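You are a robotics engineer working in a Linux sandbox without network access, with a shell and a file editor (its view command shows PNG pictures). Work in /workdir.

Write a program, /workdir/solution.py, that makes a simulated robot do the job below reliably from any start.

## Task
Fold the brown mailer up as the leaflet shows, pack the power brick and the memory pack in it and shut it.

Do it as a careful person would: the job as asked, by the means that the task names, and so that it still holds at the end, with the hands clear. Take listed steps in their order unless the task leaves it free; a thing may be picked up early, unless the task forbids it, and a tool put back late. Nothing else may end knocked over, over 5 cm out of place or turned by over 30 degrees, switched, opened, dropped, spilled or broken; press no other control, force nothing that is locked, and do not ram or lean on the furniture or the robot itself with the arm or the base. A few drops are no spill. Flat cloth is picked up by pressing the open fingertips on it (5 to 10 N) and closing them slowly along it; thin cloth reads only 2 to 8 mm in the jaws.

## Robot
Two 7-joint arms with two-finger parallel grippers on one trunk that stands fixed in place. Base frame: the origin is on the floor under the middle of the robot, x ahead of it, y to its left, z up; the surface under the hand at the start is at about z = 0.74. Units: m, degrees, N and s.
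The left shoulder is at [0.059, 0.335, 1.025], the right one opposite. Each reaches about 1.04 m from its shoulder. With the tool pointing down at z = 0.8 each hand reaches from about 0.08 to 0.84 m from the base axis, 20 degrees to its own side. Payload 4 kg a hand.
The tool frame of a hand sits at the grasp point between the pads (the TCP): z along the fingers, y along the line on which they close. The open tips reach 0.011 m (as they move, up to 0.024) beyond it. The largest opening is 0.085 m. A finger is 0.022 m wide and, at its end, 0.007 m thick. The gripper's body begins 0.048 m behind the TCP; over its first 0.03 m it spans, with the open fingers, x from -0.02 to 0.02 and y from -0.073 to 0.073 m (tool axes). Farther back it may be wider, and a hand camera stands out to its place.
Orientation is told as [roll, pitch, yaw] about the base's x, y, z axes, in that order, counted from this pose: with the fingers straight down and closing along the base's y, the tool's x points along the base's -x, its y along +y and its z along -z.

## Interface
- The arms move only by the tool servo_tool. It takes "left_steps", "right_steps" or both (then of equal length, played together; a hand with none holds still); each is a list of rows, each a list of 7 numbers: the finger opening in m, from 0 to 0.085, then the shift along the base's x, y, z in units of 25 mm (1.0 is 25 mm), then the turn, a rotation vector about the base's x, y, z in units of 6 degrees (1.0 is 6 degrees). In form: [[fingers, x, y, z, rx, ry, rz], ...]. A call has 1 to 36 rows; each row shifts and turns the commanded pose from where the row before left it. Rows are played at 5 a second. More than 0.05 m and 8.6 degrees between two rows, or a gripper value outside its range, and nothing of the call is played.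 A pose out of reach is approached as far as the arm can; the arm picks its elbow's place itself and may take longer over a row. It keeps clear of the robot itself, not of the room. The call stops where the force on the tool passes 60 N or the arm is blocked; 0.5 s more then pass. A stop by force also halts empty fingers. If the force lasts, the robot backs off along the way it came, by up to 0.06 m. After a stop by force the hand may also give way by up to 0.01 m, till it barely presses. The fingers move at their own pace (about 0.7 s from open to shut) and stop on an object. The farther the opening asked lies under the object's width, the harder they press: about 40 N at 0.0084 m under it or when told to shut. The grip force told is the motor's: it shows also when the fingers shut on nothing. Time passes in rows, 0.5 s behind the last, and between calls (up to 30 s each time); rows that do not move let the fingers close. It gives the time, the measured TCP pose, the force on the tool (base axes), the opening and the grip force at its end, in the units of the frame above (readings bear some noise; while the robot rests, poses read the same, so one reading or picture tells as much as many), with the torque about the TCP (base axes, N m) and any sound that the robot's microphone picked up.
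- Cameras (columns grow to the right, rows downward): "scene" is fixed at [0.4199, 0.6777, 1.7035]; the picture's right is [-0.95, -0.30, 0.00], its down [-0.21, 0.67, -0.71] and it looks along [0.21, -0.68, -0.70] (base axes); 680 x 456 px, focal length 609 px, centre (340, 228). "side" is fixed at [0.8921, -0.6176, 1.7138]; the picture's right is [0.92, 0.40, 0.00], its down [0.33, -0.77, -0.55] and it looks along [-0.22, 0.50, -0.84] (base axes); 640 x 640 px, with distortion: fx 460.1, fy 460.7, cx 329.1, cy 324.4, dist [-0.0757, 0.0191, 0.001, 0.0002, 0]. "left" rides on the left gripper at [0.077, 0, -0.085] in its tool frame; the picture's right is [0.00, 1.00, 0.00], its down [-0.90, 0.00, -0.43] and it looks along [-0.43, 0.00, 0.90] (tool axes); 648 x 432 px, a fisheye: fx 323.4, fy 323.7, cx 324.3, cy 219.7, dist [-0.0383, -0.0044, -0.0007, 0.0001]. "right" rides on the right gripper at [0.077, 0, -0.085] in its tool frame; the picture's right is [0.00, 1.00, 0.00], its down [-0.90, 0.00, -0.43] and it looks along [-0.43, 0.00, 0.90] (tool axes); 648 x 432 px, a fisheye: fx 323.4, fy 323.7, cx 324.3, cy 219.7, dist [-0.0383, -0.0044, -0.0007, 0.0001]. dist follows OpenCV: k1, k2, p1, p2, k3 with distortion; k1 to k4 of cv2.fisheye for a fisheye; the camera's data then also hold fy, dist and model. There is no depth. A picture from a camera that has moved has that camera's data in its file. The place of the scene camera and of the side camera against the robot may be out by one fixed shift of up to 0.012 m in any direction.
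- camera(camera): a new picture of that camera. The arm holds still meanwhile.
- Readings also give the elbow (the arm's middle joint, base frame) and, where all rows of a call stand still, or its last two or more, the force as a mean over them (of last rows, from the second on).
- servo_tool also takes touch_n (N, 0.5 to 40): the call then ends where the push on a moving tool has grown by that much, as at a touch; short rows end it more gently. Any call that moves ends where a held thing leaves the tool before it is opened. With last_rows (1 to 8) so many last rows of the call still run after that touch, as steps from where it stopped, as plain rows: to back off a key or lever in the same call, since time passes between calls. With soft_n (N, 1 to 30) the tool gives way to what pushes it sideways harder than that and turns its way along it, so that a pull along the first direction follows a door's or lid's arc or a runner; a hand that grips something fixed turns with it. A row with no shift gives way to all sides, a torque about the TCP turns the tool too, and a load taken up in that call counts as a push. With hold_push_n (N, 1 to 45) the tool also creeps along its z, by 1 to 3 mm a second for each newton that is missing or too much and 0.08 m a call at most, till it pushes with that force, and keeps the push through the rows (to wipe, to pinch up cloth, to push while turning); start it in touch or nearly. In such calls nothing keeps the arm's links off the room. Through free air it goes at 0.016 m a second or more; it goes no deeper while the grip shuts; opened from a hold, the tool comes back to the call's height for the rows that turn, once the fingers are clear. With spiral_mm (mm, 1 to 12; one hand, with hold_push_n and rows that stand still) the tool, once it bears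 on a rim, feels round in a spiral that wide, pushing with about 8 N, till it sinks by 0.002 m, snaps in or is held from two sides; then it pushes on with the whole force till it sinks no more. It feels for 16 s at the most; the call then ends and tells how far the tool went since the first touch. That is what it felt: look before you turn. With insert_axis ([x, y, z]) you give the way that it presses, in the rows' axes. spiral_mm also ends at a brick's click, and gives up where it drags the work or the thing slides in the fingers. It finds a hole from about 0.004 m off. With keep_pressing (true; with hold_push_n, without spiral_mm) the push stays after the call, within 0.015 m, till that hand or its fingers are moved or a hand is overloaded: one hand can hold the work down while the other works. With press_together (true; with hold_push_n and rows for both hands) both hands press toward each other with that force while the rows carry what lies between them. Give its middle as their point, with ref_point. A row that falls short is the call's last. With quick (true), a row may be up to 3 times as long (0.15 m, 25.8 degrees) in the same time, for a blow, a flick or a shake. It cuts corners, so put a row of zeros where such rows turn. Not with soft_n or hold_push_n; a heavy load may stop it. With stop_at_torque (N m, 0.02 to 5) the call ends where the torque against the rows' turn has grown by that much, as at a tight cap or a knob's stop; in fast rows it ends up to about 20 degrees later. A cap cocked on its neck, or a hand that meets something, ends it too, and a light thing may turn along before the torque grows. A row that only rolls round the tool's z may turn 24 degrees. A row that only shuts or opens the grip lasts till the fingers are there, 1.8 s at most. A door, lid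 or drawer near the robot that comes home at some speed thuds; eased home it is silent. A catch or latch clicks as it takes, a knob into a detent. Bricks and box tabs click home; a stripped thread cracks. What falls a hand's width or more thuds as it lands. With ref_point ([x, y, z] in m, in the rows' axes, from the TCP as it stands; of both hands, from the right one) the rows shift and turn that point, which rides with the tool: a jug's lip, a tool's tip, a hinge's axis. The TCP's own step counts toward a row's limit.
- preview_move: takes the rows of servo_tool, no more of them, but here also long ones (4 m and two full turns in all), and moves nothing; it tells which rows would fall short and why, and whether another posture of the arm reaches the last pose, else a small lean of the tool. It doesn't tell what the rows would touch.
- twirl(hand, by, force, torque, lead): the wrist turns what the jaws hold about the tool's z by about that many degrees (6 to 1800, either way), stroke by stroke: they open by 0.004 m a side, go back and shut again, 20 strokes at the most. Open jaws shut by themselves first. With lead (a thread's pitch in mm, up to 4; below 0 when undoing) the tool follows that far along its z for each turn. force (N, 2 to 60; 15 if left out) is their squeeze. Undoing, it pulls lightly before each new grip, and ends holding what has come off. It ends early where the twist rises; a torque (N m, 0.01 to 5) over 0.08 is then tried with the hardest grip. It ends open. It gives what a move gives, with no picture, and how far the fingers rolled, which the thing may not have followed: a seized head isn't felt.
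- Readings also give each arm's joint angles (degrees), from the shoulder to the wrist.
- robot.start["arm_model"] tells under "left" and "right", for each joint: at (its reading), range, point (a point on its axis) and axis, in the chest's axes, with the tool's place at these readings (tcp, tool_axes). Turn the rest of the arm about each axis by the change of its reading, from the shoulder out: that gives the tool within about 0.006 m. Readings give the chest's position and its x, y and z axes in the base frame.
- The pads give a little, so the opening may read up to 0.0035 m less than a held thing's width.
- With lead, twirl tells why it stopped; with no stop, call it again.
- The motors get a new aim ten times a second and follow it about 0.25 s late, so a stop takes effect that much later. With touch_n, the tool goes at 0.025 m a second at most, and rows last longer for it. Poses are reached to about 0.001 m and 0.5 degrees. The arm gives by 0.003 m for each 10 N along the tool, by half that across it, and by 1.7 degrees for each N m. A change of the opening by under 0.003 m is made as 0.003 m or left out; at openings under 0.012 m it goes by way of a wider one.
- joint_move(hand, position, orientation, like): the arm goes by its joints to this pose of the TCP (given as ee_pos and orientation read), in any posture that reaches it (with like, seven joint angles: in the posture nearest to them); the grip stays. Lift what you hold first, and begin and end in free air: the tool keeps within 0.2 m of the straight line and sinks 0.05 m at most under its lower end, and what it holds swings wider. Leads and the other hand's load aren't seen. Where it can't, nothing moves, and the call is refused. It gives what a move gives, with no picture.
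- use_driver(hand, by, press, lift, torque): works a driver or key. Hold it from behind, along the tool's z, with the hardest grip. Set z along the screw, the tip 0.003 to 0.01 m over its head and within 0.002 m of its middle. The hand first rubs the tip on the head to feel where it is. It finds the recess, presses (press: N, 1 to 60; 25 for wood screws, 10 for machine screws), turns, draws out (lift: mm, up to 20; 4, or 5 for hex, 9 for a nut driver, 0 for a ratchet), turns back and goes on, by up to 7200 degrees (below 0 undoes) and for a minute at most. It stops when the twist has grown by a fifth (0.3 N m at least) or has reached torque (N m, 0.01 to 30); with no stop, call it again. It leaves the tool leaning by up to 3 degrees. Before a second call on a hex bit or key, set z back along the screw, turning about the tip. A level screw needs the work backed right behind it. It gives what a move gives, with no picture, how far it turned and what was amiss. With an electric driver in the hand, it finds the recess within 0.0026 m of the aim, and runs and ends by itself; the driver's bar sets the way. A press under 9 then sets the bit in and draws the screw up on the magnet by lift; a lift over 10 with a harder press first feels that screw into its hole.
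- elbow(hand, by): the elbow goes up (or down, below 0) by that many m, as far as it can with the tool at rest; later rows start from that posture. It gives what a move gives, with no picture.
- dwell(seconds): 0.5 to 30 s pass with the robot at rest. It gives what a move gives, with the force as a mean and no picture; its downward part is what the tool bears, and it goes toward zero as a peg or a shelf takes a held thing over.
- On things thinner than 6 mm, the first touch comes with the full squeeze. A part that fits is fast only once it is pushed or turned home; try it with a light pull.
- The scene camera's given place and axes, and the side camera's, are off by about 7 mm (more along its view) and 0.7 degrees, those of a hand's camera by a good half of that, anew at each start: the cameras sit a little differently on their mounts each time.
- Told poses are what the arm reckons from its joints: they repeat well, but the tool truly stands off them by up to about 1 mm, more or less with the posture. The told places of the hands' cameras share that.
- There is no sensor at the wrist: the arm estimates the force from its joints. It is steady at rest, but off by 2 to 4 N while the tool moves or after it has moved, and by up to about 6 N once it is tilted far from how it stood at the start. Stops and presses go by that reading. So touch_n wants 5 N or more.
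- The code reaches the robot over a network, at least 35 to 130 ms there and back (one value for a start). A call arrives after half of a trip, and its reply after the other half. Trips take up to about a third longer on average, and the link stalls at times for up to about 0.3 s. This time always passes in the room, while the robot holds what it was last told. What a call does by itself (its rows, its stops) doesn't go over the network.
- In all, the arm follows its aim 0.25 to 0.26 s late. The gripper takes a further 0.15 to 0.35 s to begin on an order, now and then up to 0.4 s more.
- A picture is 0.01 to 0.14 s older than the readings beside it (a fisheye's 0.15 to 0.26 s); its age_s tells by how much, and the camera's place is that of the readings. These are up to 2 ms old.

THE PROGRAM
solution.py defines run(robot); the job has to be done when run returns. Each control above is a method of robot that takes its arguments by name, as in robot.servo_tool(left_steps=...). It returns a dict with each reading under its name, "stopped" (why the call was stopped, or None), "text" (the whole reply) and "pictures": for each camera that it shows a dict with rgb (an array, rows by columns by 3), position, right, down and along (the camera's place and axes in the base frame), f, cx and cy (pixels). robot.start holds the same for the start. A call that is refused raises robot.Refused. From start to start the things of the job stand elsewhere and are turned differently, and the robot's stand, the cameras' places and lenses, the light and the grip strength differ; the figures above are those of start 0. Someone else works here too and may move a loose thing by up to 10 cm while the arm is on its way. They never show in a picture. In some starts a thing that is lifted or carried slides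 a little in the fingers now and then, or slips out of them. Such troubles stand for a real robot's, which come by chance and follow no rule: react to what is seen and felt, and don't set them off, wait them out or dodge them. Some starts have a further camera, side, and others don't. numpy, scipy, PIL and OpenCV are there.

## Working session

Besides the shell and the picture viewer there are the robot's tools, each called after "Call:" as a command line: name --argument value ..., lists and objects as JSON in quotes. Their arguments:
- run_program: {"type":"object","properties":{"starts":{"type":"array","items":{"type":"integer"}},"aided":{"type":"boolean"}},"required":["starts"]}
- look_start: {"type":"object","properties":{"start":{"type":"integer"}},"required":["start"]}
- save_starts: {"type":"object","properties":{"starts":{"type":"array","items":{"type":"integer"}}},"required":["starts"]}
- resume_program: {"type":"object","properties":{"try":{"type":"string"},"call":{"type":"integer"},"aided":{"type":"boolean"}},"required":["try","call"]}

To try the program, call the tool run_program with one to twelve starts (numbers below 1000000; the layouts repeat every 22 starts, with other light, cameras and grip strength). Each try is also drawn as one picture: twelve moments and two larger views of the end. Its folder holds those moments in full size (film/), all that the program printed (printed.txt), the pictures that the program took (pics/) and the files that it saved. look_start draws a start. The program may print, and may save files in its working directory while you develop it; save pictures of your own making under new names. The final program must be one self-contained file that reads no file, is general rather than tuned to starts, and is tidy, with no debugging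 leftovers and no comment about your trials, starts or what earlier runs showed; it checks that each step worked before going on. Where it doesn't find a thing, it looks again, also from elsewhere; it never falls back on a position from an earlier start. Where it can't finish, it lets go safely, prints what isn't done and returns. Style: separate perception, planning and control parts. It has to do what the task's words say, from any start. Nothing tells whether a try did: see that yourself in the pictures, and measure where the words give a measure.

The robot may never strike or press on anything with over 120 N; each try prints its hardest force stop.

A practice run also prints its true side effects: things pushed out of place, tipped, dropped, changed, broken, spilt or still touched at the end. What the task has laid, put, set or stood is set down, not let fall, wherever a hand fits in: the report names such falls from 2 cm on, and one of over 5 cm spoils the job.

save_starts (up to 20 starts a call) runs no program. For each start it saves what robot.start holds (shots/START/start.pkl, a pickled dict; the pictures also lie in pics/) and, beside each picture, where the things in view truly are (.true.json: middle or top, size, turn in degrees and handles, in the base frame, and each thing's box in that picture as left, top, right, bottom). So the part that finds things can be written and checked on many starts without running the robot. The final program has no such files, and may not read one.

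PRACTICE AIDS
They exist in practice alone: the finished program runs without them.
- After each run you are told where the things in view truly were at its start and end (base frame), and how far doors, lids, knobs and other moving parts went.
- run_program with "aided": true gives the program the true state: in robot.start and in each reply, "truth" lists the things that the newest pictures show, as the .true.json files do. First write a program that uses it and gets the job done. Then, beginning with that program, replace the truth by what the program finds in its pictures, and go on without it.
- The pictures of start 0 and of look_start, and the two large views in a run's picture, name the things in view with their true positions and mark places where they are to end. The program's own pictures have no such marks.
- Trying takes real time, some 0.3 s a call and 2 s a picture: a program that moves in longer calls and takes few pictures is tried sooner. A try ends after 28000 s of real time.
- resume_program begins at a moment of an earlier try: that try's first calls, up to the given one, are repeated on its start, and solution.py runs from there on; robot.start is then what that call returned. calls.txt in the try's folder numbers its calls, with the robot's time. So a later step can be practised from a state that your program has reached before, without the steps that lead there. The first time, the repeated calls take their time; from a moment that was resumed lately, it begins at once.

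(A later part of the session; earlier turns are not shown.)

```bash
cd /workdir && ls && wc -l parts/* && ls dev && cat parts/0_geometry.py
```

```text
dev
parts
parts_bak_054
pics
runs
shots
solution.py
start0
view
  332 parts/0_geometry.py
  476 parts/1_perception.py
  667 parts/2_planning.py
  168 parts/3_items.py
  172 parts/4_control.py
  310 parts/5_job.py
 2125 total
__pycache__
all_find.sh
build.py
cam.py
data.py
dry.py
fake.py
finds.py
geo.py
grid.py
joints.py
kin.py
last.sh
lib.py
margins.py
model.py
mont.py
ops.py
ops_bak1.py
plot.py
seg.sh
sheet.py
sol.py
summ.py
summary.py
t_find.py
t_find2.py
t_item.py
t_items.py
t_layers.py
t_null.py
t_show.py
t_survey.py
tables.json
tail.py
"""Fold the brown mailer, pack the power brick and the memory pack in it and shut it.

Lengths are in millimetres and angles in degrees.  The mailer's own frame has its origin under
the middle of the bottom panel, X along the long side and Y toward the lid.

Parts: geometry (what hands and mailer look like), perception (where things are), planning
(which paths to take), control (playing them on the robot) and the job that ties them together.
"""
import re
from contextlib import suppress
from functools import partial
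from typing import NamedTuple

import cv2
import numpy as np
from scipy import ndimage
from scipy.spatial import cKDTree
from scipy.spatial.transform import Rotation


# ======================================================================================
# Geometry
# ======================================================================================

TABLE_TOP = 740.0
CARD = 2.8
HANDS = ("left", "right")
SIDE = {"left": -1, "right": 1}
OTHER = {"left": "right", "right": "left"}
UP = np.array([0.0, 0.0, 1.0])
TOOL_DOWN = np.diag([-1.0, 1.0, -1.0])


class Trouble(Exception):
    """A step did not go as planned."""


def sin(degrees):
    return np.sin(np.radians(degrees))


def cos(degrees):
    return np.cos(np.radians(degrees))


def wrap(degrees, about=0.0):
    return (degrees - about + 180.0) % 360.0 - 180.0 + about


def bearing(vector):
    return np.degrees(np.arctan2(vector[1], vector[0]))


def rotation(vector):
    """The rotation matrix of a rotation vector given in degrees."""
    return cv2.Rodrigues(np.radians(np.asarray(vector, float)))[0]


def rotation_between(start, end):
    return Rotation.from_matrix(end @ start.T).as_rotvec(degrees=True)


def fingertip_reach(opening):
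    """How far the fingertips stand beyond the tool centre point at this opening."""
    return np.sqrt(57.5 ** 2 - (opening / 2 - 5.7) ** 2) - 33.0


class Pose(NamedTuple):
    """A hand: tool centre point, attitude and jaw opening, in the base frame."""

    point: np.ndarray
    attitude: np.ndarray
    opening: float = 0.0

    def shifted(self, vector):
        return self._replace(point=self.point + vector)

    def raised(self, height):
        return self.shifted(height * UP)

    def backed(self, distance):
        return self.shifted(-distance * self.attitude[:, 2])

    def opened(self, opening):
        return self._replace(opening=opening)


class Frame:
    """A place on the table top."""

    def __init__(self, x, y, yaw):
        self.x, self.y, self.yaw = float(x), float(y), float(yaw)
        self.origin = np.array([self.x, self.y, TABLE_TOP])
        self.axes = rotation(UP * self.yaw)

    def point(self, local):
        return self.origin + self.vector(local)

    def vector(self, local):
        return np.asarray(local, float) @ self.axes.T

    def local(self, point):
        return (np.asarray(point, float) - self.origin) @ self.axes

    def toward(self, goal, part):
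        return Frame(self.x + (goal.x - self.x) * part, self.y + (goal.y - self.y) * part,
                     self.yaw + wrap(goal.yaw - self.yaw) * part)

    def near(self, other, distance, turn):
        return (np.hypot(self.x - other.x, self.y - other.y) <= distance
                and abs(wrap(self.yaw - other.yaw)) <= turn)

    def attitude(self, heading, lean=0.0, toward=None):
        """Fingers down, the camera on the side of `heading`, the wrist leaning `toward`."""
        toward = heading if toward is None else toward
        tilt = rotation([-sin(toward) * lean, cos(toward) * lean, 0])
        return self.axes @ tilt @ rotation(UP * (heading + 180)) @ TOOL_DOWN

    def tip(self, local, attitude, opening=0.0, edge=0.0):
        """The pose that puts the fingertips' middle, or a point `edge` beside it, on `local`."""
        offset = attitude @ [edge, 0, fingertip_reach(opening)]
        return Pose(self.point(local) - offset, attitude, opening)


BASE = Frame(0, 0, 0)


def outward(hand, angle=0.0):
    """A direction in the mailer's frame, given for the right hand and mirrored for the left."""
    return 90 + SIDE[hand] * (angle - 90)


class Panel(NamedTuple):
    parent: str
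    hinge: tuple
    axis: tuple
    outline: np.ndarray


def blank_panels():
    """The panels of the flat blank, each hinged on its parent; folding up counts positive."""
    def symmetric(half):
        return half + [(-x, y) for x, y in half[::-1]]

    corner = [(62 + 25 * cos(a), 285.5 + 25 * sin(a)) for a in (0, 22.5, 45, 67.5, 90)]
    ear = [(100, 64.5), (154, 64.5), (158.2, 70), (158.2, 112.5), (133.7, 126), (100, 128.5)]
    wing = [(92.2, 131.5), (112, 138), (122, 144.5), (132, 154), (141.7, 168), (151, 182),
            (151, 220), (92.2, 241.5)]
    front = [(0, -119.4), (7, -122.3), (10, -129.4), (100, -129.4), (100, -61.4)]
    panels = {
        "bottom": (None, (0, 0), (1, 0), symmetric([(103.3, -61.4), (103.3, 61.4)])),
        "front": ("bottom", (0, -61.4), (-1, 0), symmetric(front)[:-1]),
        "back": ("bottom", (0, 61.4), (1, 0), symmetric([(100, 61.4), (100, 129.5)])),
        "lid": ("back", (0, 129.5), (1, 0), symmetric([(92.2, 129.5), (92.2, 249)])),
        "flap": ("lid", (0, 249), (1, 0), symmetric([(87, 249)] + corner)),
    }
    for hand, side in SIDE.items():
        for name, parent, hinge, outline in (
            ("front ear", "front", 100, [(x, -y) for x, y in ear]),
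            ("back ear", "back", 100, ear),
            ("wing", "lid", 92.2, wing),
            ("outer", "bottom", 103.3, [(103.3, -63), (171.3, -63), (171.3, 63), (103.3, 63)]),
            ("top", f"{hand} outer", 171.3,
             [(171.3, -59.6), (178.3, -59.6), (178.3, 59.6), (171.3, 59.6)]),
            ("inner", f"{hand} top", 178.3,
             [(178.3, -59.6), (245.3, -56.6), (245.3, 56.6), (178.3, 59.6)]),
        ):
            panels[f"{hand} {name}"] = (parent, (side * hinge, 0), (0, -side),
                                        [(side * x, y) for x, y in outline])
    return {name: Panel(parent, hinge, axis, np.array(outline, float))
            for name, (parent, hinge, axis, outline) in panels.items()}


PANELS = blank_panels()


def placement(panel, angles):
    """Rotation and shift that take a panel's middle plane from the flat blank to its place."""
    parent, hinge, axis, _ = PANELS[panel]
    if parent is None:
        return np.eye(3), UP * CARD / 2
    turn, shift = placement(parent, angles)
    fold, pivot = rotation(np.r_[axis, 0] * angles.get(panel, 0.0)), np.r_[hinge, 0]
    return turn @ fold, turn @ (pivot - fold @ pivot) + shift


def on_panel(panel, angles, x, y, z=0.0):
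    turn, shift = placement(panel, angles)
    return turn @ [x, y, z] + shift


def outer_face(panel, angles, x, y):
    """A point on the side of a panel that lay on the table, and that side's normal."""
    turn, shift = placement(panel, angles)
    return turn @ [x, y, -CARD / 2] + shift, -turn[:, 2]


class Mailer(NamedTuple):
    """Where the mailer lies and how far each panel is folded."""

    frame: Frame
    angles: dict

    def angle(self, panel):
        return self.angles.get(panel, 0.0)

    def folded(self, angles):
        return Mailer(self.frame, {**self.angles, **angles})

    def at(self, frame):
        return Mailer(frame, self.angles)

    def outlines(self):
        """Each panel's outline in the base frame."""
        outlines = {}
        for name, panel in PANELS.items():
            turn, shift = placement(name, self.angles)
            outlines[name] = self.frame.point(panel.outline @ turn[:, :2].T + shift)
        return outlines


class Item(NamedTuple):
    """A thing to be packed, where it was last seen, and how far off its middle it is held."""

    name: str
    colour: str
    length: float
    width: float
    height: float
    frame: Frame = None
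    slid: float = 0.0

    def at(self, frame):
        return self._replace(frame=frame)

    def corners(self, z=0.0):
        return self.frame.point([(x * self.length / 2, y * self.width / 2, z)
                                 for x, y in ((1, 1), (-1, 1), (-1, -1), (1, -1))])


BRICK = Item("power brick", "black", 96, 42, 24)
MEMORY = Item("memory pack", "teal", 90, 52, 18)
ITEMS = (MEMORY, BRICK)


class Table(NamedTuple):
    """The free part of the table top: from its front edge to the leaflet, and end to end."""

    front: float
    back: float
    right: float
    left: float


CAMERA_PLACE = np.array([77.0, 0.0, -85.0])
SHOULDER = {hand: np.array([59.0, -335.0 * SIDE[hand], 1025.0]) for hand in HANDS}
WRIST_BEHIND = 286.0


def hand_spheres(pose):
    """Centres and radii of spheres that stand for a hand, its camera and its wrist."""
    half, tip = pose.opening / 2, fingertip_reach(pose.opening)
    spheres = [(0, 0, -70, 26), (0, 0, -115, 40), (0, 0, -180, 42), (0, 0, -250, 42),
               (81, 0, -96, 20)]
    for side in (1, -1):
        spheres += [(x, side * (half + 3.5), tip - z, 4) for x in (-7, 7) for z in (4, 14, 24)]
        spheres += [(0, side * (half + 15), tip - 48, 15), (0, side * 50, -65, 20)]
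    spheres = np.array(spheres)
    return np.c_[pose.point + spheres[:, :3] @ pose.attitude.T, spheres[:, 3]]


def wrist_from_shoulder(hand, pose):
    return pose.backed(WRIST_BEHIND).point - SHOULDER[hand]


class Arm:
    """Kinematics of one arm, for many postures at once."""

    def __init__(self, model, chest, chest_axes):
        self.zero = np.array(model["at"], float)
        self.limits = np.array(model["range"], float)
        self.points = 1000 * (np.array(model["point"]) @ chest_axes + chest)
        self.axes = np.array(model["axis"]) @ chest_axes
        self.axes /= np.linalg.norm(self.axes, axis=1, keepdims=True)
        self.cross = np.cross(np.eye(3), self.axes[:, None])
        self.tool = 1000 * (np.array(model["tcp"]) @ chest_axes + chest)
        self.attitude = (np.array(model["tool_axes"]) @ chest_axes).T

    def forward(self, postures):
        """Tool points, tool attitudes, joint points and joint axes."""
        change = (postures - self.zero)[:, :, None, None]
        turns = np.eye(3) + sin(change) * self.cross + (1 - cos(change)) * (self.cross @ self.cross)
        turn, shift = np.tile(np.eye(3), (len(postures), 1, 1)), np.zeros((len(postures), 3))
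        points, axes = [], []
        for joint, (point, axis) in enumerate(zip(self.points, self.axes)):
            points.append(turn @ point + shift)
            axes.append(turn @ axis)
            turn = turn @ turns[:, joint]
            shift = points[-1] - turn @ point
        return (turn @ self.tool + shift, turn @ self.attitude,
                np.stack(points, 1), np.stack(axes, 1))

    def linearised(self, postures, pose):
        """Jacobians, what is missing to `pose` (a radian counts 300 mm), and joint points."""
        tool, attitude, points, axes = self.forward(postures)
        twist = Rotation.from_matrix(pose.attitude @ attitude.transpose(0, 2, 1)).as_rotvec()
        jacobian = np.concatenate([np.cross(axes, tool[:, None] - points), 300 * axes], 2)
        return jacobian.transpose(0, 2, 1), np.c_[pose.point - tool, 300 * twist], points

    def follow(self, postures, pose, rounds=3):
        """The least joint motion to `pose`, as the servo takes it; also the miss and the joints."""
        for _ in range(rounds):
            jacobian, missing, _ = self.linearised(postures, pose)
            square = jacobian @ jacobian.transpose(0, 2, 1) + 100 * np.eye(6)
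            step = jacobian.transpose(0, 2, 1) @ np.linalg.solve(square, missing[..., None])
            step = np.degrees(step[..., 0])
            step /= np.maximum(1, np.abs(step).max(1, keepdims=True) / 20)
            postures = np.clip(postures + step, *self.limits.T)
        _, missing, points = self.linearised(postures, pose)
        return postures, np.linalg.norm(missing, axis=1), points

    def swivels(self, posture, pose, steps=9):
        """The postures that reach `pose` with the elbow swung to either side, in order."""
        middle = self.follow(np.array([posture], float), pose, 40)[0]
        chains, ends, ways = [middle], np.repeat(middle, 2, 0), None
        for _ in range(steps):
            idle = np.linalg.svd(self.linearised(ends, pose)[0])[2][:, -1]
            ways = idle[:1] * [[1], [-1]] if ways is None else ways
            ways = idle * np.sign(np.sum(idle * ways, 1, keepdims=True))
            ends = self.follow(ends + 18 * ways, pose, 4)[0]
            chains = [ends[:1]] + chains + [ends[1:]]
        return np.vstack(chains)
```

```bash
cd /workdir && cat parts/1_perception.py
```

```text
# ======================================================================================
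# Perception: pictures
# ======================================================================================

def ramp(values, zero, one):
    return np.clip((values - zero) / (one - zero), 0, 1)


def blurred(image, width=1.5):
    return cv2.GaussianBlur(image.astype(np.float32), (0, 0), width)


def unit(vectors):
    return vectors / np.maximum(np.linalg.norm(vectors, axis=-1, keepdims=True), 1e-9)


def mean_of_known(layers, weights=1.0):
    weights = np.isfinite(layers) * weights
    return (np.nan_to_num(layers) * weights).sum(0) / np.maximum(weights.sum(0), 1e-9)


class Grid:
    """Square cells on the table top; rows run along x."""

    def __init__(self, cell, x=(240, 1160), y=(-840, 840)):
        self.cell, self.corner = cell, np.array([x[0], y[0]], float)
        plane = np.mgrid[x[0]:x[1]:cell, y[0]:y[1]:cell].transpose(1, 2, 0)
        self.points = np.dstack([plane, np.full(plane.shape[:2], TABLE_TOP)])

    def drawn(self, outlines):
        """A mask of the cells that the outlines cover."""
        mask = np.zeros(self.points.shape[:2], np.uint8)
        for outline in outlines:
            cells = (np.asarray(outline)[:, 1::-1] - self.corner[::-1]) / self.cell
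            cv2.fillPoly(mask, [np.rint(16 * cells).astype(np.int32)], 1, shift=4)
        return mask


class View:
    """A hand camera's picture, sorted by colour into table, card, pale, teal and black.

    `mount` is how the camera really sits: a shift and a rotation vector in its own axes.
    """

    def __init__(self, hand, picture, mount):
        self.hand, self.mount = hand, mount
        self.told_place = 1000 * np.array(picture["position"], float)
        self.told_axes = np.array([picture[axis] for axis in ("right", "down", "along")], float)
        self.focal = np.array([picture["f"], picture["fy"]])
        self.centre = np.array([picture["cx"], picture["cy"]])
        self.distortion = np.r_[picture["dist"][::-1], 1]
        rows, columns = np.indices(picture["rgb"].shape[:2])
        self.blind = np.hypot(columns - self.centre[0], rows - self.centre[1]) > self.centre[0] - 10
        self.sort_colours(blurred(picture["rgb"], 0.7))
        self.mask_fingers()

    def sort_colours(self, rgb):
        """Redness is a hue that shadows leave alone; all measures count from the table's."""
        red, green, blue = np.log(rgb + 4).transpose(2, 0, 1)
        glare = rgb[..., 0] > 246
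        measures = np.array([blurred(green), blurred(red - blue),
                             blurred(red - green + 0.55 * (blue - green)), blurred(glare)])
        pixels = self.pixels(Grid(6, (470, 780), (-520, 500)).points)
        light, warmth, redness, glaring = (self.read(image, pixels) for image in measures)
        lit = light > np.nanpercentile(light, 80) - 0.9
        wooden = lit & (warmth > np.percentile(warmth[lit], 70) - 0.15) & (glaring < 0.05)
        table_redness = np.percentile(redness[wooden], 5) + 0.008
        wooden &= redness < table_redness + 0.025
        table = [np.median(light[wooden]), np.median(warmth[wooden]), table_redness]
        light, warmth, redness = measures[:3] - np.reshape(table, (3, 1, 1))
        warm = ramp(warmth, -0.17, -0.11) * ramp(light, -1.7, -1.4)
        self.light = green - table[0]
        self.wood = np.where(glare, ramp(warmth, -0.35, -0.3), warm * ramp(redness, 0.05, 0.02))
        self.card = ~glare * warm * ramp(redness, 0.015, 0.055) * ramp(redness, 0.2, 0.16)
        self.pale = (~glare * ramp(warmth, -0.13, -0.2) * ramp(light, -0.9, -0.7)
                     * ramp(redness, -0.1, -0.05))
        self.teal = ramp(redness, -0.12, -0.3) * ramp(warmth, -0.4, -0.7) * ramp(light, -2.2, -1.8)
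        self.cool = ramp(warmth, -0.05, -0.12)
        self.black = ramp(self.light, -0.6, -1.1) * self.cool * (1 - self.teal)
        others = (1 - self.card) * (1 - self.teal) * (1 - self.black) * ramp(self.light, -1.3, -0.9)
        self.foreign = np.maximum(self.wood, others)

    def mask_fingers(self):
        dark = np.uint8((self.light < -1.1) & (self.black > 0.5))
        dark = cv2.morphologyEx(dark, cv2.MORPH_CLOSE, np.ones((1, 41)))
        blobs, _ = ndimage.label(dark & ~self.blind)
        fingers = np.isin(blobs, blobs[-1]) & (blobs > 0)
        fingers[:len(fingers) * 3 // 5] = False
        self.blind |= ndimage.binary_dilation(fingers, iterations=5)

    @property
    def place(self):
        return self.told_place + self.mount[:3] @ self.told_axes

    def pixels(self, points):
        """Where points of the base frame show in the picture."""
        rays = (points - self.place) @ (rotation(self.mount[3:]) @ self.told_axes).T
        aside = np.maximum(np.hypot(rays[..., 0], rays[..., 1]), 1e-9)
        angle = np.minimum(np.arctan2(aside, rays[..., 2]), 1.5)
        scale = angle * np.polyval(self.distortion, angle ** 2) / aside
        return self.centre + self.focal * rays[..., :2] * scale[..., None]

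    def read(self, image, pixels):
        """An image's values at these pixels; NaN where the picture does not show the room."""
        return ndimage.map_coordinates(np.where(self.blind, np.nan, image),
                                       [pixels[..., 1], pixels[..., 0]], order=1, cval=np.nan)

    def seen(self, image, points):
        return self.read(image, self.pixels(points))


# ======================================================================================
# Perception: fitting the mailer's edges to pictures
# ======================================================================================

def rim_samples(spacing=5.0):
    """Points along the outline of each flat panel: the panel's number, the place, the way out."""
    samples = []
    for number, panel in enumerate(PANELS.values()):
        corners = panel.outline
        outside = np.sign(cv2.contourArea(corners.astype(np.float32), oriented=True))
        for start, end in zip(corners, np.roll(corners, -1, 0)):
            count, (x, y) = int(np.linalg.norm(end - start) / spacing), unit(end - start)
            samples += [(number, *start + (end - start) * (step + 0.5) / count, 0,
                         outside * y, -outside * x, 0) for step in range(count)]
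    samples = np.array(samples)
    return samples[:, 0].astype(int), samples[:, 1:4], samples[:, 4:]


RIM_OWNERS, RIM_POINTS, RIM_OUTWARD = rim_samples()
BLANK_GRID = Grid(1, (-250, 250), (-135, 315))
PANEL_MASKS = np.array([BLANK_GRID.drawn([panel.outline]) for panel in PANELS.values()], bool)


def placements(mailer):
    """For all panels, the rotations and shifts from the flat blank to the base frame."""
    turns, shifts = zip(*(placement(name, mailer.angles) for name in PANELS))
    return mailer.frame.axes @ turns, mailer.frame.point(shifts)


def rim_of(mailer, points=RIM_POINTS):
    turns, shifts = placements(mailer)
    return np.einsum("nij,nj->ni", turns[RIM_OWNERS], points) + shifts[RIM_OWNERS]


def first_hits(mailer, eye, targets):
    """The panel (-1: none) that each ray from the eye meets first, and how far off."""
    turns, shifts = placements(mailer)
    origins, rays = np.einsum("pj,pji->pi", eye - shifts, turns)[:, None], unit(targets - eye) @ turns
    distances = -origins[..., 2] / np.where(np.abs(rays[..., 2]) < 1e-6, 1e-6, rays[..., 2])
    cells = np.rint((origins + distances[..., None] * rays)[..., :2] - BLANK_GRID.corner)
    x, y = np.clip(cells, 0, np.array(PANEL_MASKS.shape[1:]) - 1).astype(int).transpose(2, 0, 1)
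    distances[~PANEL_MASKS[np.arange(len(PANELS))[:, None], x, y] | (distances < 0)] = np.inf
    nearest = distances.min(0)
    return np.where(np.isfinite(nearest), distances.argmin(0), -1), nearest


class Edges(NamedTuple):
    """The rim samples that show in one view."""

    samples: np.ndarray
    offsets: np.ndarray
    pixels: np.ndarray
    normals: np.ndarray
    against_table: np.ndarray


def visible_edges(view, mailer):
    turns, _ = placements(mailer)
    points, faces = rim_of(mailer), turns[RIM_OWNERS, :, 2]
    outward = np.einsum("nij,nj->ni", turns[RIM_OWNERS], RIM_OUTWARD)
    along, rays = np.cross(faces, outward), points - view.place
    across, distances = unit(np.cross(rays, along)), np.linalg.norm(rays, axis=1)
    across *= np.sign(np.sum(across * outward, 1, keepdims=True))
    pixel = across * distances[:, None] / view.focal[0]
    inner, _ = first_hits(mailer, view.place, points - 1.5 * pixel)
    near, depths = first_hits(mailer, view.place, points + 2 * pixel)
    far, _ = first_hits(mailer, view.place, points + 6 * pixel)
    against_table = (near < 0) & (far < 0)
    bent = np.abs(np.sum(turns[near, :, 2] * faces, 1)) < cos(35)
    against_card = (near >= 0) & (near == far) & (depths > distances + np.where(bent, -8, 10))
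    shown = np.flatnonzero((inner == RIM_OWNERS) & (against_table | against_card))
    offsets = CARD / 2 * faces * np.sign(np.sum(faces * across, 1, keepdims=True))
    pixels = view.pixels(points + offsets)
    tangents = unit(view.pixels(points + offsets + along) - pixels)
    normals = view.pixels(points + offsets + across) - pixels
    normals = unit(normals - tangents * np.sum(normals * tangents, 1, keepdims=True))
    return Edges(shown, offsets[shown], pixels[shown], normals[shown], against_table[shown])


def edge_strengths(view, edges, reach):
    """How well an edge shows, from 0 to 1, at each whole pixel up to `reach` beside its place."""
    steps = np.arange(-reach - 2, reach + 3)[:, None, None]
    tangents = edges.normals[:, ::-1] * [1, -1]
    pixels = edges.pixels + steps * edges.normals + np.reshape([-1.2, 1.2], (2, 1, 1, 1)) * tangents
    card, wood, light = (view.read(image, pixels).mean(0)
                         for image in (view.card, view.wood, view.light))
    outline = np.maximum.reduce([wood[4:] - wood[:-4], 0.6 * (card[:-4] - card[4:]),
                                 card[:-4] * ramp(light[3:-1] - light[1:-3], 0.2, 0.7)])
    shading = np.abs(light[1:-3] - light[3:-1])
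    shading = (1 - np.maximum(wood[:-4], wood[4:])) * shading / (shading + 0.06)
    return np.where(edges.against_table, outline, shading).T


def edge_matches(view, edges, reach):
    """How far beside its place each edge is found, and the weight that the find deserves."""
    strengths = np.nan_to_num(edge_strengths(view, edges, reach), nan=-1.0)
    steps = np.arange(-reach, reach + 1)
    best = np.argmax(strengths * np.exp(-0.5 * (steps / reach) ** 2), 1)
    peak = strengths[np.arange(len(best)), best]
    close = np.abs(steps - steps[best, None]) <= 2
    masses = close * np.maximum(strengths - 0.5 * peak[:, None], 0) + 1e-9
    weights = ramp(peak, 0.3, 0.7) * ~(close & (strengths == -1)).any(1)
    return masses @ steps / masses.sum(1), weights * np.where(edges.against_table, 1, 0.5)


def fit(views, build, spreads, reaches):
    """The changes from the first guess that lay the mailer's edges on those in the pictures.

    `build(changes)` gives the mailer and may adjust the views; `spreads` are the changes'
    likely sizes.  One more unknown takes up an outline that shows too wide or too narrow.
    """
    spreads = np.r_[spreads, 0.7]
    changes = np.zeros(len(spreads))
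    for reach in reaches:
        mailer = build(changes[:-1])
        edges = [visible_edges(view, mailer) for view in views]
        found, weights = np.hstack([edge_matches(*pair, reach) for pair in zip(views, edges)])

        def displacements(trial):
            rim = rim_of(build(trial[:-1]))
            return np.concatenate([
                np.sum((view.pixels(rim[shown.samples] + shown.offsets) - shown.pixels)
                       * shown.normals, 1) + trial[-1] * shown.against_table
                for view, shown in zip(views, edges)])

        present = displacements(changes)
        slopes = np.array([displacements(changes + nudge) - present
                           for nudge in 0.01 * np.eye(len(changes))]).T / 0.01
        step = np.zeros(len(changes))
        for tolerance in np.geomspace(reach, max(0.7, reach / 6), 6):
            misfit = found - present - slopes @ step
            weighted = slopes.T * weights / (1 + (misfit / tolerance) ** 2) ** 2 / 2
            step = np.linalg.solve(weighted @ slopes + np.diag(spreads ** -2.0),
                                   weighted @ (found - present) - changes / spreads ** 2)
        changes += step
    return build(changes[:-1])


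def shifted(mailer, changes):
    frame = mailer.frame
    return mailer.at(Frame(*np.array([frame.x, frame.y, frame.yaw]) + changes))


def refined(views, mailer, reaches=(12, 7, 4)):
    """The mailer with its place and all its folds fitted to the edges in the pictures."""
    panels = list(PANELS)[1:]
    angles = np.array([mailer.angle(panel) for panel in panels])

    def build(changes):
        return shifted(mailer, changes[:3]).folded(dict(zip(panels, angles + changes[3:])))

    return fit(views, build, np.r_[20, 20, 8, np.where(angles > 15, 3, 0.7)], reaches)


def edge_support(views, mailer):
    """For each rim sample in view, how well its edge shows, and if it stands against the table."""
    edges = [visible_edges(view, mailer) for view in views]
    strengths = np.concatenate([edge_strengths(*pair, 1).max(1) for pair in zip(views, edges)])
    known = np.isfinite(strengths)
    return strengths[known], np.concatenate([shown.against_table for shown in edges])[known]


def outline_shown(views, mailer):
    """The part of the mailer's outline that the pictures show in its place."""
    strengths, against_table = edge_support(views, mailer)
    return np.sum(strengths[against_table] > 0.4) / max(against_table.sum(), 60)


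def card_covered(views, mailer):
    """How many more pixels of card than of other things lie within the mailer's outline."""
    rim, total = rim_of(mailer), 0.0
    for view in views:
        pixels, mask = np.int32(16 * view.pixels(rim)), np.zeros(view.blind.shape, np.uint8)
        for number in range(len(PANELS)):
            cv2.fillPoly(mask, [pixels[RIM_OWNERS == number]], 1, shift=4)
        total += np.sum((view.card - view.foreign)[(mask > 0) & ~view.blind])
    return total


def agreement(views, mailer):
    return card_covered(views, mailer) + 20 * np.sum(edge_support(views, mailer)[0] - 0.35)


def refolded(views, mailer, panel):
    """The mailer with one fold set to the angle that agrees best; one that is hidden stays."""
    trials = [mailer] + [mailer.folded({panel: angle}) for angle in range(0, 111, 6)]
    return max(trials, key=lambda trial: agreement(views, trial)
               - 8 * abs(trial.angle(panel) - mailer.angle(panel)))


def located(views, mailer, distance, turn, steps):
    """The mailer shifted and turned, within limits, to where the pictures show card."""
    points = rim_of(mailer.at(BASE), RIM_POINTS - 5 * RIM_OUTWARD)[::8] - BASE.origin
    span = np.linspace(-1, 1, 2 * steps + 1)
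    moves = np.stack(np.meshgrid(distance * span, distance * span, 0), -1).reshape(-1, 1, 3)
    maps = [blurred(view.card - 3 * view.foreign, 0.3 * distance / steps) for view in views]
    candidates = []
    for change in turn * span:
        placed = shifted(mailer, (0, 0, change)).frame.point(points) + moves
        scores = sum(np.nan_to_num(view.seen(image, placed), nan=-0.3).mean(1)
                     for view, image in zip(views, maps))
        candidates.append(shifted(mailer, (*moves[np.argmax(scores), 0, :2], change)))
    return max(candidates, key=partial(card_covered, views))


def best_match(evidence, grid, outlines_at, yaws, rim):
    """Where a shape lies on a map that is positive on it and negative round it.

    Gives the frame and the score, which is 1 for a perfect match.
    """
    reach = np.linalg.norm(np.vstack(outlines_at(BASE))[:, :2], axis=1).max() + rim
    size = grid.cell * np.ceil(reach / grid.cell)
    stencil = Grid(grid.cell, (-size, size + 0.1), (-size, size + 0.1))
    best, evidence = (-np.inf, None), blurred(evidence, 2.5 / grid.cell)
    for yaw in yaws:
        inside = stencil.drawn(outlines_at(Frame(0, 0, yaw)))
        around = (ndimage.distance_transform_edt(1 - inside) * grid.cell <= rim) & (inside == 0)
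        kernel = np.float32(inside) - around
        scores = cv2.filter2D(evidence, -1, kernel / np.abs(kernel).sum(),
                              borderType=cv2.BORDER_CONSTANT)
        cell = np.unravel_index(np.argmax(scores), scores.shape)
        best = max(best, (scores[cell], Frame(*grid.points[cell][:2], yaw)), key=lambda pair: pair[0])
    return best[1], best[0]


# ======================================================================================
# Perception: what is where
# ======================================================================================

def falls_at(profile, places, start, level):
    """The place where a profile, followed on from `start`, first falls under `level`."""
    first = np.argmin(np.abs(places - start))
    under = np.flatnonzero(profile[first:] < level)
    if len(under) == 0 or under[0] == 0:
        raise Trouble("an edge that should be in view is not")
    pair = [first + under[0], first + under[0] - 1]
    return np.interp(level, profile[pair], places[pair])


def item_marks(view, item):
    """An image that is 1 on the item, label and all, and -1 on table and card."""
    colour = cv2.morphologyEx(getattr(view, item.colour), cv2.MORPH_OPEN, np.ones((3, 3)))
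    close = cv2.dilate(colour, np.ones((17, 17)))
    plain = np.clip(view.wood + view.card, 1 - view.cool, 1)
    if item.colour == "black":
        table = cv2.dilate(np.where(view.wood > 0.5, blurred(view.light), -9), np.ones((15, 15)))
        plain = plain * (1 - close * ramp(view.light - table, -0.45, -0.75))
        plain = np.maximum(plain, cv2.dilate(view.teal, np.ones((5, 5))))
    return (1 - plain) * close - plain


class Eyes:
    def __init__(self):
        self.mounts = {hand: np.zeros(6) for hand in HANDS}

    def view(self, hand, picture):
        return View(hand, picture, self.mounts[hand])

    def find_blank(self, views):
        grid = Grid(6, (150, 1000), (-700, 700))
        evidence = mean_of_known([view.seen(view.card - view.wood, grid.points) for view in views])
        frame, score = best_match(evidence, grid, lambda at: list(Mailer(at, {}).outlines().values()),
                                  range(-180, 180, 4), 25)
        if score < 0.4:
            return None
        return fit(views, partial(shifted, Mailer(frame, {})), (30, 30, 10), (14, 8, 5))

    def calibrate(self, views, blank):
        """Learn from views of the flat blank how the cameras sit; tell where the blank lies."""
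        def build(changes):
            for hand, mount in zip(HANDS, changes[3:].reshape(2, 6)):
                self.mounts[hand][:] = mount
            return shifted(blank, changes[:3])

        return fit(views, build, np.r_[30, 30, 10, np.tile(np.repeat([3, 0.4], 3), 2)], (12, 7, 4, 4))

    def find_mailer(self, views, mailer, expected):
        """The mailer as it is now, or None; the folds in `expected` may have gone part of the way."""
        def part_way(part):
            return mailer.folded({panel: np.interp(part, (0, 1), (mailer.angle(panel), angle))
                                  for panel, angle in expected.items()})

        guesses = [part_way(part) for part in ((1, 0.5, 0) if expected else (1,))]
        for search in ((120, 30, 6), (300, 120, 12)):
            moved = [located(views, located(views, guess, *search), 24, 8, 4) for guess in guesses]
            best = max((refined(views, start) for start in guesses + moved),
                       key=partial(agreement, views))
            for panel in expected:
                best = refolded(views, best, panel)
            best = refined(views, best, (7, 4))
            self.quality = (search[2] - 6, outline_shown(views, best), round(card_covered(views, best)))
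            if outline_shown(views, best) > 0.68 and card_covered(views, best) > 10000:
                return best
        return None

    def unmoved(self, views, mailer):
        seen = fit(views, partial(shifted, mailer), (10, 10, 4), (8, 4))
        self.quality = (0, outline_shown(views, seen), 0)
        return seen.frame.near(mailer.frame, 7, 3) and outline_shown(views, seen) > 0.5

    def find_table(self, views, blank):
        grid = Grid(3)
        x, y = grid.points[:, 0, 0], grid.points[0, :, 1]
        wood, teal, pale = (np.array([view.seen(getattr(view, colour), grid.points) for view in views])
                            for colour in ("wood", "teal", "pale"))
        covered = grid.drawn(blank.outlines().values()) | (mean_of_known(teal) > 0.2)
        bare = np.where(ndimage.binary_dilation(covered, iterations=4), np.nan, wood)
        over = np.array([view.place[0] > 470 for view in views])
        rows = mean_of_known(bare[over][:, :, np.abs(y) < 480].transpose(0, 2, 1).reshape(-1, len(x)))
        front = falls_at(rows[::-1], x[::-1], 560, 0.45)
        columns = mean_of_known(bare[:, (x > front + 30) & (x < front + 420)].reshape(-1, len(y)))
        leaflet = ndimage.binary_opening(mean_of_known(pale) > 0.5, np.ones((2, 30)))
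        rows = leaflet[:, np.abs(y) < 400].any(1) & (x > front + 350)
        return Table(front, x[np.argmax(rows)] if rows.any() else front + 480,
                     falls_at(columns[::-1], y[::-1], -480, 0.7), falls_at(columns, y, 400, 0.5))

    def find_item(self, views, item, mailer):
        """The item where it lies, on its broad side or on its narrow one; None if not seen."""
        def footprint(grid, height):
            """An item shows both over and on each cell that it covers."""
            layers = [np.where(hidden_by(mailer, view, grid), np.nan,
                               np.minimum(*(view.seen(mark, grid.points + z * UP) for z in (1, height))))
                      for view, mark in zip(views, marks)]
            distances = [np.linalg.norm(grid.points - view.place, axis=2) for view in views]
            return mean_of_known(layers, (400 / np.array(distances)) ** 6)

        def match(shape, grid, yaws):
            return best_match(footprint(grid, shape.height), grid,
                              lambda at: [shape.at(at).corners()], yaws, 12)

        marks = [item_marks(view, item) for view in views]
        frame, _ = match(item, Grid(5, (280, 1100), (-720, 720)), range(0, 180, 15))
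        grid = Grid(1.5, (frame.x - 85, frame.x + 85), (frame.y - 85, frame.y + 85))
        shapes = [item, item._replace(width=item.height, height=item.width)]
        matches = [match(shape, grid, np.arange(-14, 15, 2) + frame.yaw) for shape in shapes]
        best = int(matches[1][1] > matches[0][1] + 0.05)
        frame, score = matches[best]
        self.score = [m[1] for m in matches]
        if score < 0.42:
            return None
        yaw = frame.yaw if item.frame is None else wrap(2 * frame.yaw, 2 * item.frame.yaw) / 2
        return shapes[best].at(Frame(frame.x, frame.y, yaw))

    def slide_in_hand(self, view, item, hand_pose):
        """How far the held item's middle lies from the fingers, toward the camera."""
        along, across = unit(hand_pose.attitude[:, 0] * (1, 1, 0)), hand_pose.attitude[:, 1]
        underside = hand_pose.backed(-fingertip_reach(item.width)).raised(-8).point
        reaches = np.arange(90.0, 5, -1)
        points = underside + reaches[:, None] * along + np.linspace(-6, 6, 5)[:, None, None] * across
        profile = mean_of_known(view.seen(item_marks(view, item), points))
        return falls_at(-profile, reaches, reaches[0], 0) - item.length / 2


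def hidden_by(mailer, view, grid):
    """The cells that raised panels hide from the camera."""
    shadows = []
    for outline in mailer.outlines().values():
        heights = outline[:, 2:] - TABLE_TOP
        if heights.max() > 12:
            eye_height = view.place[2] - TABLE_TOP
            stretch = eye_height / np.maximum(eye_height - heights, 30)
            shadows.append(view.place + (outline - view.place) * stretch)
    return grid.drawn(shadows) > 0
```

```bash
cd /workdir && sed -n 1,340p parts/2_planning.py
```

```text
# ======================================================================================
# Planning: steps and postures
# ======================================================================================

class Move(NamedTuple):
    """Lead one hand, or both in step, through poses."""

    paths: dict
    stride: float = 40.0
    settle: int = 0
    turn: float = 5.5
    travel: bool = False
    about: float = None


class Press(NamedTuple):
    """Set the shut fingers on the card and leave them pressing."""

    hand: str
    pose: Pose


class Release(NamedTuple):
    """End a Press and lift the hand."""

    hand: str
    height: float


class Gripped(NamedTuple):
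    """Check that the jaws stand about this wide."""

    hand: str
    least: float
    most: float


class Wait(NamedTuple):
    seconds: float


class Look(NamedTuple):
    """Check with this hand's camera that what is worked on, or held, is where the plan has it."""

    hand: str
    held: bool = False


def move(hand, *poses, **pace):
    return Move({hand: list(poses)}, **pace)


def travel(hand, *poses, settle=1, about=None):
    """A move through free air; the wrist unwinds to within half a turn of the heading `about`."""
    return Move({hand: list(poses)}, settle=settle, travel=True, about=about)


def tilt_and_heading(attitude):
    back = -attitude[:, 2]
    lean, toward = np.degrees(np.arccos(np.clip(back[2], -1, 1))), bearing(back)
    tilt = np.array([-sin(toward) * lean, cos(toward) * lean, 0])
    return np.r_[tilt[:2], bearing((rotation(tilt).T @ attitude)[:, 0])]


def attitude_from(tilt_x, tilt_y, heading):
    return rotation([tilt_x, tilt_y, 0]) @ rotation(UP * (heading + 180)) @ TOOL_DOWN


def rows_of(step, poses, headings):
    """The pose of each moving hand in every row of a Move; `headings` count whole turns too."""
    rows = {hand: [] for hand in step.paths}
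    poses, headings = dict(poses), dict(headings)
    for goals in zip(*step.paths.values()):
        legs, count = {}, 1
        for hand, goal in zip(step.paths, goals):
            start, end = tilt_and_heading(poses[hand].attitude), tilt_and_heading(goal.attitude)
            about = 40 * SIDE[hand] if step.about is None else step.about
            start[2] = wrap(start[2], headings[hand])
            end[2] = wrap(end[2], about if step.travel else start[2])
            legs[hand] = (poses[hand].point, start, goal, end)
            count = max(count, np.linalg.norm(goal.point - poses[hand].point) / step.stride,
                        np.linalg.norm(end - start) / step.turn)
            poses[hand], headings[hand] = goal, end[2]
        for hand, (point, start, goal, end) in legs.items():
            for part in np.linspace(0, 1, int(np.ceil(count - 1e-6)) + 1)[1:]:
                rows[hand].append(Pose(point + (goal.point - point) * part,
                                       attitude_from(*start + (end - start) * part), goal.opening))
    return rows, headings


def route(steps, hand, pose, heading):
    """All poses that one hand passes in a plan."""
    passed = [pose]
    for step in steps:
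        if isinstance(step, Move) and hand in step.paths:
            alone = step._replace(paths={hand: step.paths[hand]}, stride=40.0, turn=7.5)
            rows, headings = rows_of(alone, {hand: passed[-1]}, {hand: heading})
            passed += rows[hand]
            heading = headings[hand]
        elif isinstance(step, Release) and step.hand == hand:
            passed.append(passed[-1].raised(step.height))
    return passed


USUAL_POSTURE = [-18, 17, -24, 97, 7, 68, -8]
STAND_POST = np.array([-60.0, 0.0])
GOOD_MARGIN = 40.0


def room_to_wall(points, wall):
    """The gap between the arm round these points and the wall at the table's right end."""
    return points[..., 1] - wall - 62


def posture_margins(arm, hand, postures, poses, table):
    """How much room, in mm or its like, the arm keeps if it runs the poses from each posture."""
    margin = np.full(len(postures), np.inf)
    for pose in poses:
        postures, miss, joints = arm.follow(postures, pose)
        elbow, wrist = joints[:, 3], joints[:, 5]
        links = np.concatenate([np.linspace(joints[:, 1], elbow, 5), np.linspace(elbow, wrist, 5)])
        margin = np.minimum.reduce([
            margin,
            100 - 40 * miss,
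            4 * np.minimum(postures - arm.limits[:, 0], arm.limits[:, 1] - postures).min(1),
            45 + 1.5 * np.abs(postures[:, 5]),
            room_to_wall(links, table.right).min(0),
            700 - elbow[:, 1],
            15 - 0.25 * SIDE[hand] * elbow[:, 1],
            elbow[:, 2] - TABLE_TOP - 200,
            np.linalg.norm(links[:, :, :2] - STAND_POST, axis=2).min(0) - 90,
        ])
    return margin


def rows_clear_of_wall(arm, posture, poses, wall):
    """How many of the poses the arm can run before its elbow has to be drawn in."""
    postures = np.array([posture], float)
    least = min(25, room_to_wall(arm.forward(postures)[2][0, 3], wall) - 1)
    for count, pose in enumerate(poses):
        postures, _, joints = arm.follow(postures, pose)
        if room_to_wall(joints[0, 3], wall) < least:
            return count
    return len(poses)


def choose_posture(arm, hand, present, poses, table):
    """The posture to start from (None: the present one will do) and the margin it keeps."""
    postures = np.vstack([[present], arm.swivels(USUAL_POSTURE, poses[0])])
    margins = posture_margins(arm, hand, postures, poses, table)
    if margins[0] >= min(GOOD_MARGIN, margins.max() - 10):
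        return None, margins[0]
    best = np.argmax(np.minimum(margins, 2 * GOOD_MARGIN)
                     - 0.1 * np.abs(postures - present).max(1))
    return postures[best], margins[best]


# ======================================================================================
# Planning: views
# ======================================================================================

def camera_at(x, y, height, heading, lean, toward):
    attitude = BASE.attitude(heading, lean, toward)
    return Pose(BASE.point([x, y, height]) - attitude @ CAMERA_PLACE, attitude)


def middle_of(mailer):
    corners = np.vstack(list(mailer.outlines().values()))
    return (corners.min(0) + corners.max(0))[:2] / 2


def watch_pose(hand, middle, lean=22):
    """Where a hand waits between steps: out of the way, with its camera on the mailer."""
    x, y = np.clip(middle, (470, -10), (590, 80))
    return camera_at(x - 20, y - 230 * SIDE[hand], 400, 0, lean, 180)


def way_out(hand, pose, mailer):
    """Poses that take a low hand clear of the standing lid, on its way to where it waits."""
    if mailer is None or pose.point[2] > TABLE_TOP + 320:
        return []
    x, y, z = mailer.frame.local(pose.point)
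    if mailer.angle("back") > 20 and abs(wrap(mailer.frame.yaw + 90)) < 45:
        x = SIDE[hand] * max(SIDE[hand] * x, 230)
    return [pose._replace(point=mailer.frame.point((x, y, max(z, 190))))]


def search_poses(hand):
    """Views of the far and outer parts of the table."""
    return [camera_at(640, -300 * SIDE[hand], 420, 0, 38, 180)]


def calibration_poses(hand, middle):
    """Views of the flat blank from round about, which show how the camera sits on the hand."""
    (x, y), side = np.clip(middle, (450, -100), (620, 150)), SIDE[hand]
    return [camera_at(x, y - 70 * side, 380, 90 * side, 15, -90 * side),
            camera_at(x - 130, y - 70 * side, 340, 170 * side, 0, 0),
            camera_at(x - 20, y - 170 * side, 320, -80 * side, 0, 0)]


# ======================================================================================
# Planning: sliding the flat blank between two fingertips
# ======================================================================================

BLANK_MIDDLE = np.array([0.0, 60.0, 0.0])
SIDE_NOOK, LID_NOOK = np.array([158.2, 63.0]), np.array([87.0, 249.0])
NOOK_PAIRS = [((SIDE_NOOK, (side, 1)), (SIDE_NOOK, (-side, -1))) for side in (1, -1)] + [
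    ((LID_NOOK, (side, 1)), (SIDE_NOOK, (-side, -1))) for side in (1, -1)]


def overhang_frame(table):
    """The front wall stands out over the table's edge, so that a finger gets under it."""
    return Frame(table.front + 92, 40, -90)


def sideways_frame(table):
    """The lid points to the left, where the left hand gets under it."""
    return Frame(table.front + 180, 0, 0)


def packing_frame(table):
    """Both hands reach the box and its standing lid."""
    return Frame(min(max(550, table.front + 100), table.back - 220), 35, -90)


def work_frame(table):
    """The right arm has room to get under the side wall."""
    frame = packing_frame(table)
    return Frame(frame.x, max(frame.y, table.right + 660), frame.yaw)


def nook_pose(hand, frame, nook, heading=0, play=0, z=0):
    """Shut fingers in an inward corner of the blank's outline; far out, they lean over it."""
    corner, signs = nook
    place, inward = (*(corner + play) * signs, z), -np.array([*signs, 0])
    reach = np.linalg.norm((frame.point(place) - SHOULDER[hand])[:2])
    attitude = frame.attitude(heading, np.interp(reach, (630, 760), (0, 26)), bearing(inward))
    to_corner = np.sign(frame.vector(inward) @ attitude) * (11, 7, 0)
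    return frame.tip(place, attitude).shifted(-attitude @ to_corner)


def slide_frame(start, goal, detour, shift_part, turn_part):
    """Part of the way, with the blank's middle bowed away from the robot by up to `detour`."""
    first, last = start.point(BLANK_MIDDLE), goal.point(BLANK_MIDDLE)
    turned = Frame(0, 0, start.toward(goal, turn_part).yaw)
    x, y, _ = first + (last - first) * shift_part - turned.vector(BLANK_MIDDLE)
    return Frame(x + detour * sin(180 * shift_part), y, turned.yaw)


def nooks_usable(frame, nooks, table):
    poses = [nook_pose(hand, frame, nooks[hand]) for hand in HANDS]
    left, right = (pose.point for pose in poses)
    reach = [np.linalg.norm(wrist_from_shoulder(*pair)) for pair in zip(HANDS, poses)]
    return (left[1] - right[1] > 100 and 290 < min(reach) and max(reach) < 695
            and min(left[0], right[0]) > table.front + 4 and right[1] > table.right + 130)


def plan_slide(start, goal, table):
    for detour in (0, 35, 70, 110):
        strokes = fewest_strokes(start, goal, detour, table)
        if strokes:
            return strokes
    raise Trouble("the blank is out of reach")


def fewest_strokes(start, goal, detour, table, cells=12):
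    """The strokes from `start` to `goal`, each as (nooks, frames on the way); None if none do.

    The search runs on a grid of how much of the shift and of the turn is done.
    """
    choices = [dict(zip(HANDS, pair[::order])) for pair in NOOK_PAIRS for order in (1, -1)]
    outline = np.vstack([panel.outline for panel in PANELS.values()])
    outline = np.c_[outline, np.zeros(len(outline))]
    deepest = max(table.back - 20, start.point(outline)[:, 0].max() + 3)
    parts = np.linspace(0, 1, cells + 1)
    frames = [[slide_frame(start, goal, detour, a, b) for b in parts] for a in parts]
    clear = np.array([[frame.point(outline)[:, 0].max() < deepest for frame in row] for row in frames])
    usable = [clear & [[nooks_usable(frame, nooks, table) for frame in row] for row in frames]
              for nooks in choices]
    best = {(0, 0): (0.0, [])}
    nodes = list(np.ndindex(cells + 1, cells + 1))
    for node in nodes:
        for index, nooks in enumerate(choices):
            if node not in best or not usable[index][node]:
                continue
            precise = all(corner is SIDE_NOOK for corner, _ in nooks.values())
            for end in nodes:
                cost = best[node][0] + (1.0 if precise else 1.2) + 0.05 * (2 - sum(end) / cells)
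                if end[0] < node[0] or end[1] < node[1] or cost >= best.get(end, (np.inf,))[0]:
                    continue
                line = np.linspace(node, end, cells + 1)
                if usable[index][tuple(np.rint(line).astype(int).T)].all():
                    best[end] = (cost, best[node][1] + [(nooks, line / cells)])
    if (cells, cells) not in best:
        return None
    return [(nooks, [slide_frame(start, goal, detour, *part) for part in line])
            for nooks, line in best[cells, cells][1]]


def plan_stroke(mailer, nooks, frames):
    halfway = frames[len(frames) // 2]
    headings = {}
    for hand, nook in nooks.items():
        easy = bearing(wrist_from_shoulder(hand, nook_pose(hand, halfway, nook)))
        headings[hand] = 90 * round((easy - 30 * SIDE[hand] - halfway.yaw) / 90)

    def both(*places):
        return {hand: [nook_pose(hand, frame, nook, headings[hand], play, z)
                       for frame, play, z in places] for hand, nook in nooks.items()}

    first, last, low = mailer.frame, frames[-1], -1.2
    return [Move(both((first, 8, 130), (first, 8, 8)), settle=1, travel=True),
            Move(both((first, 8, low), (first, 1.2, low)), stride=5),
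            Move(both(*[(frame, 1.2, low) for frame in frames]), stride=12, turn=3, settle=1),
            Move(both((last, 6, low), (last, 6, 40), (last, 6, 130)), stride=25)]


# ======================================================================================
# Planning: folds
# ======================================================================================

def hold_down(mailer, hand, x, y, attitude, z=None, above=130):
    """Steps that pin the mailer to the table; by default on a panel that lies flat."""
    if z is None:
        z = 3 + 11 * abs(attitude[2, 0]) + 7 * abs(attitude[2, 1])
    pose = mailer.frame.tip((x, y, z), attitude)
    return [travel(hand, pose.raised(above), pose.raised(12)), Press(hand, pose)]


def against(frame, attitude, point, normal, depth=0):
    """Shut fingers touching a face from outside, with their end or with its last `depth` mm."""
    corners = [(x, y, -z) for x in (-11, 11) for y in (-7, 7) for z in (0, depth)]
    standoff = -(np.array(corners) @ attitude.T @ frame.vector(normal)).min()
    return frame.tip(point + normal * standoff, attitude)


def scheduled(table, angle):
    """The row of a table for an angle between those in its first column."""
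```

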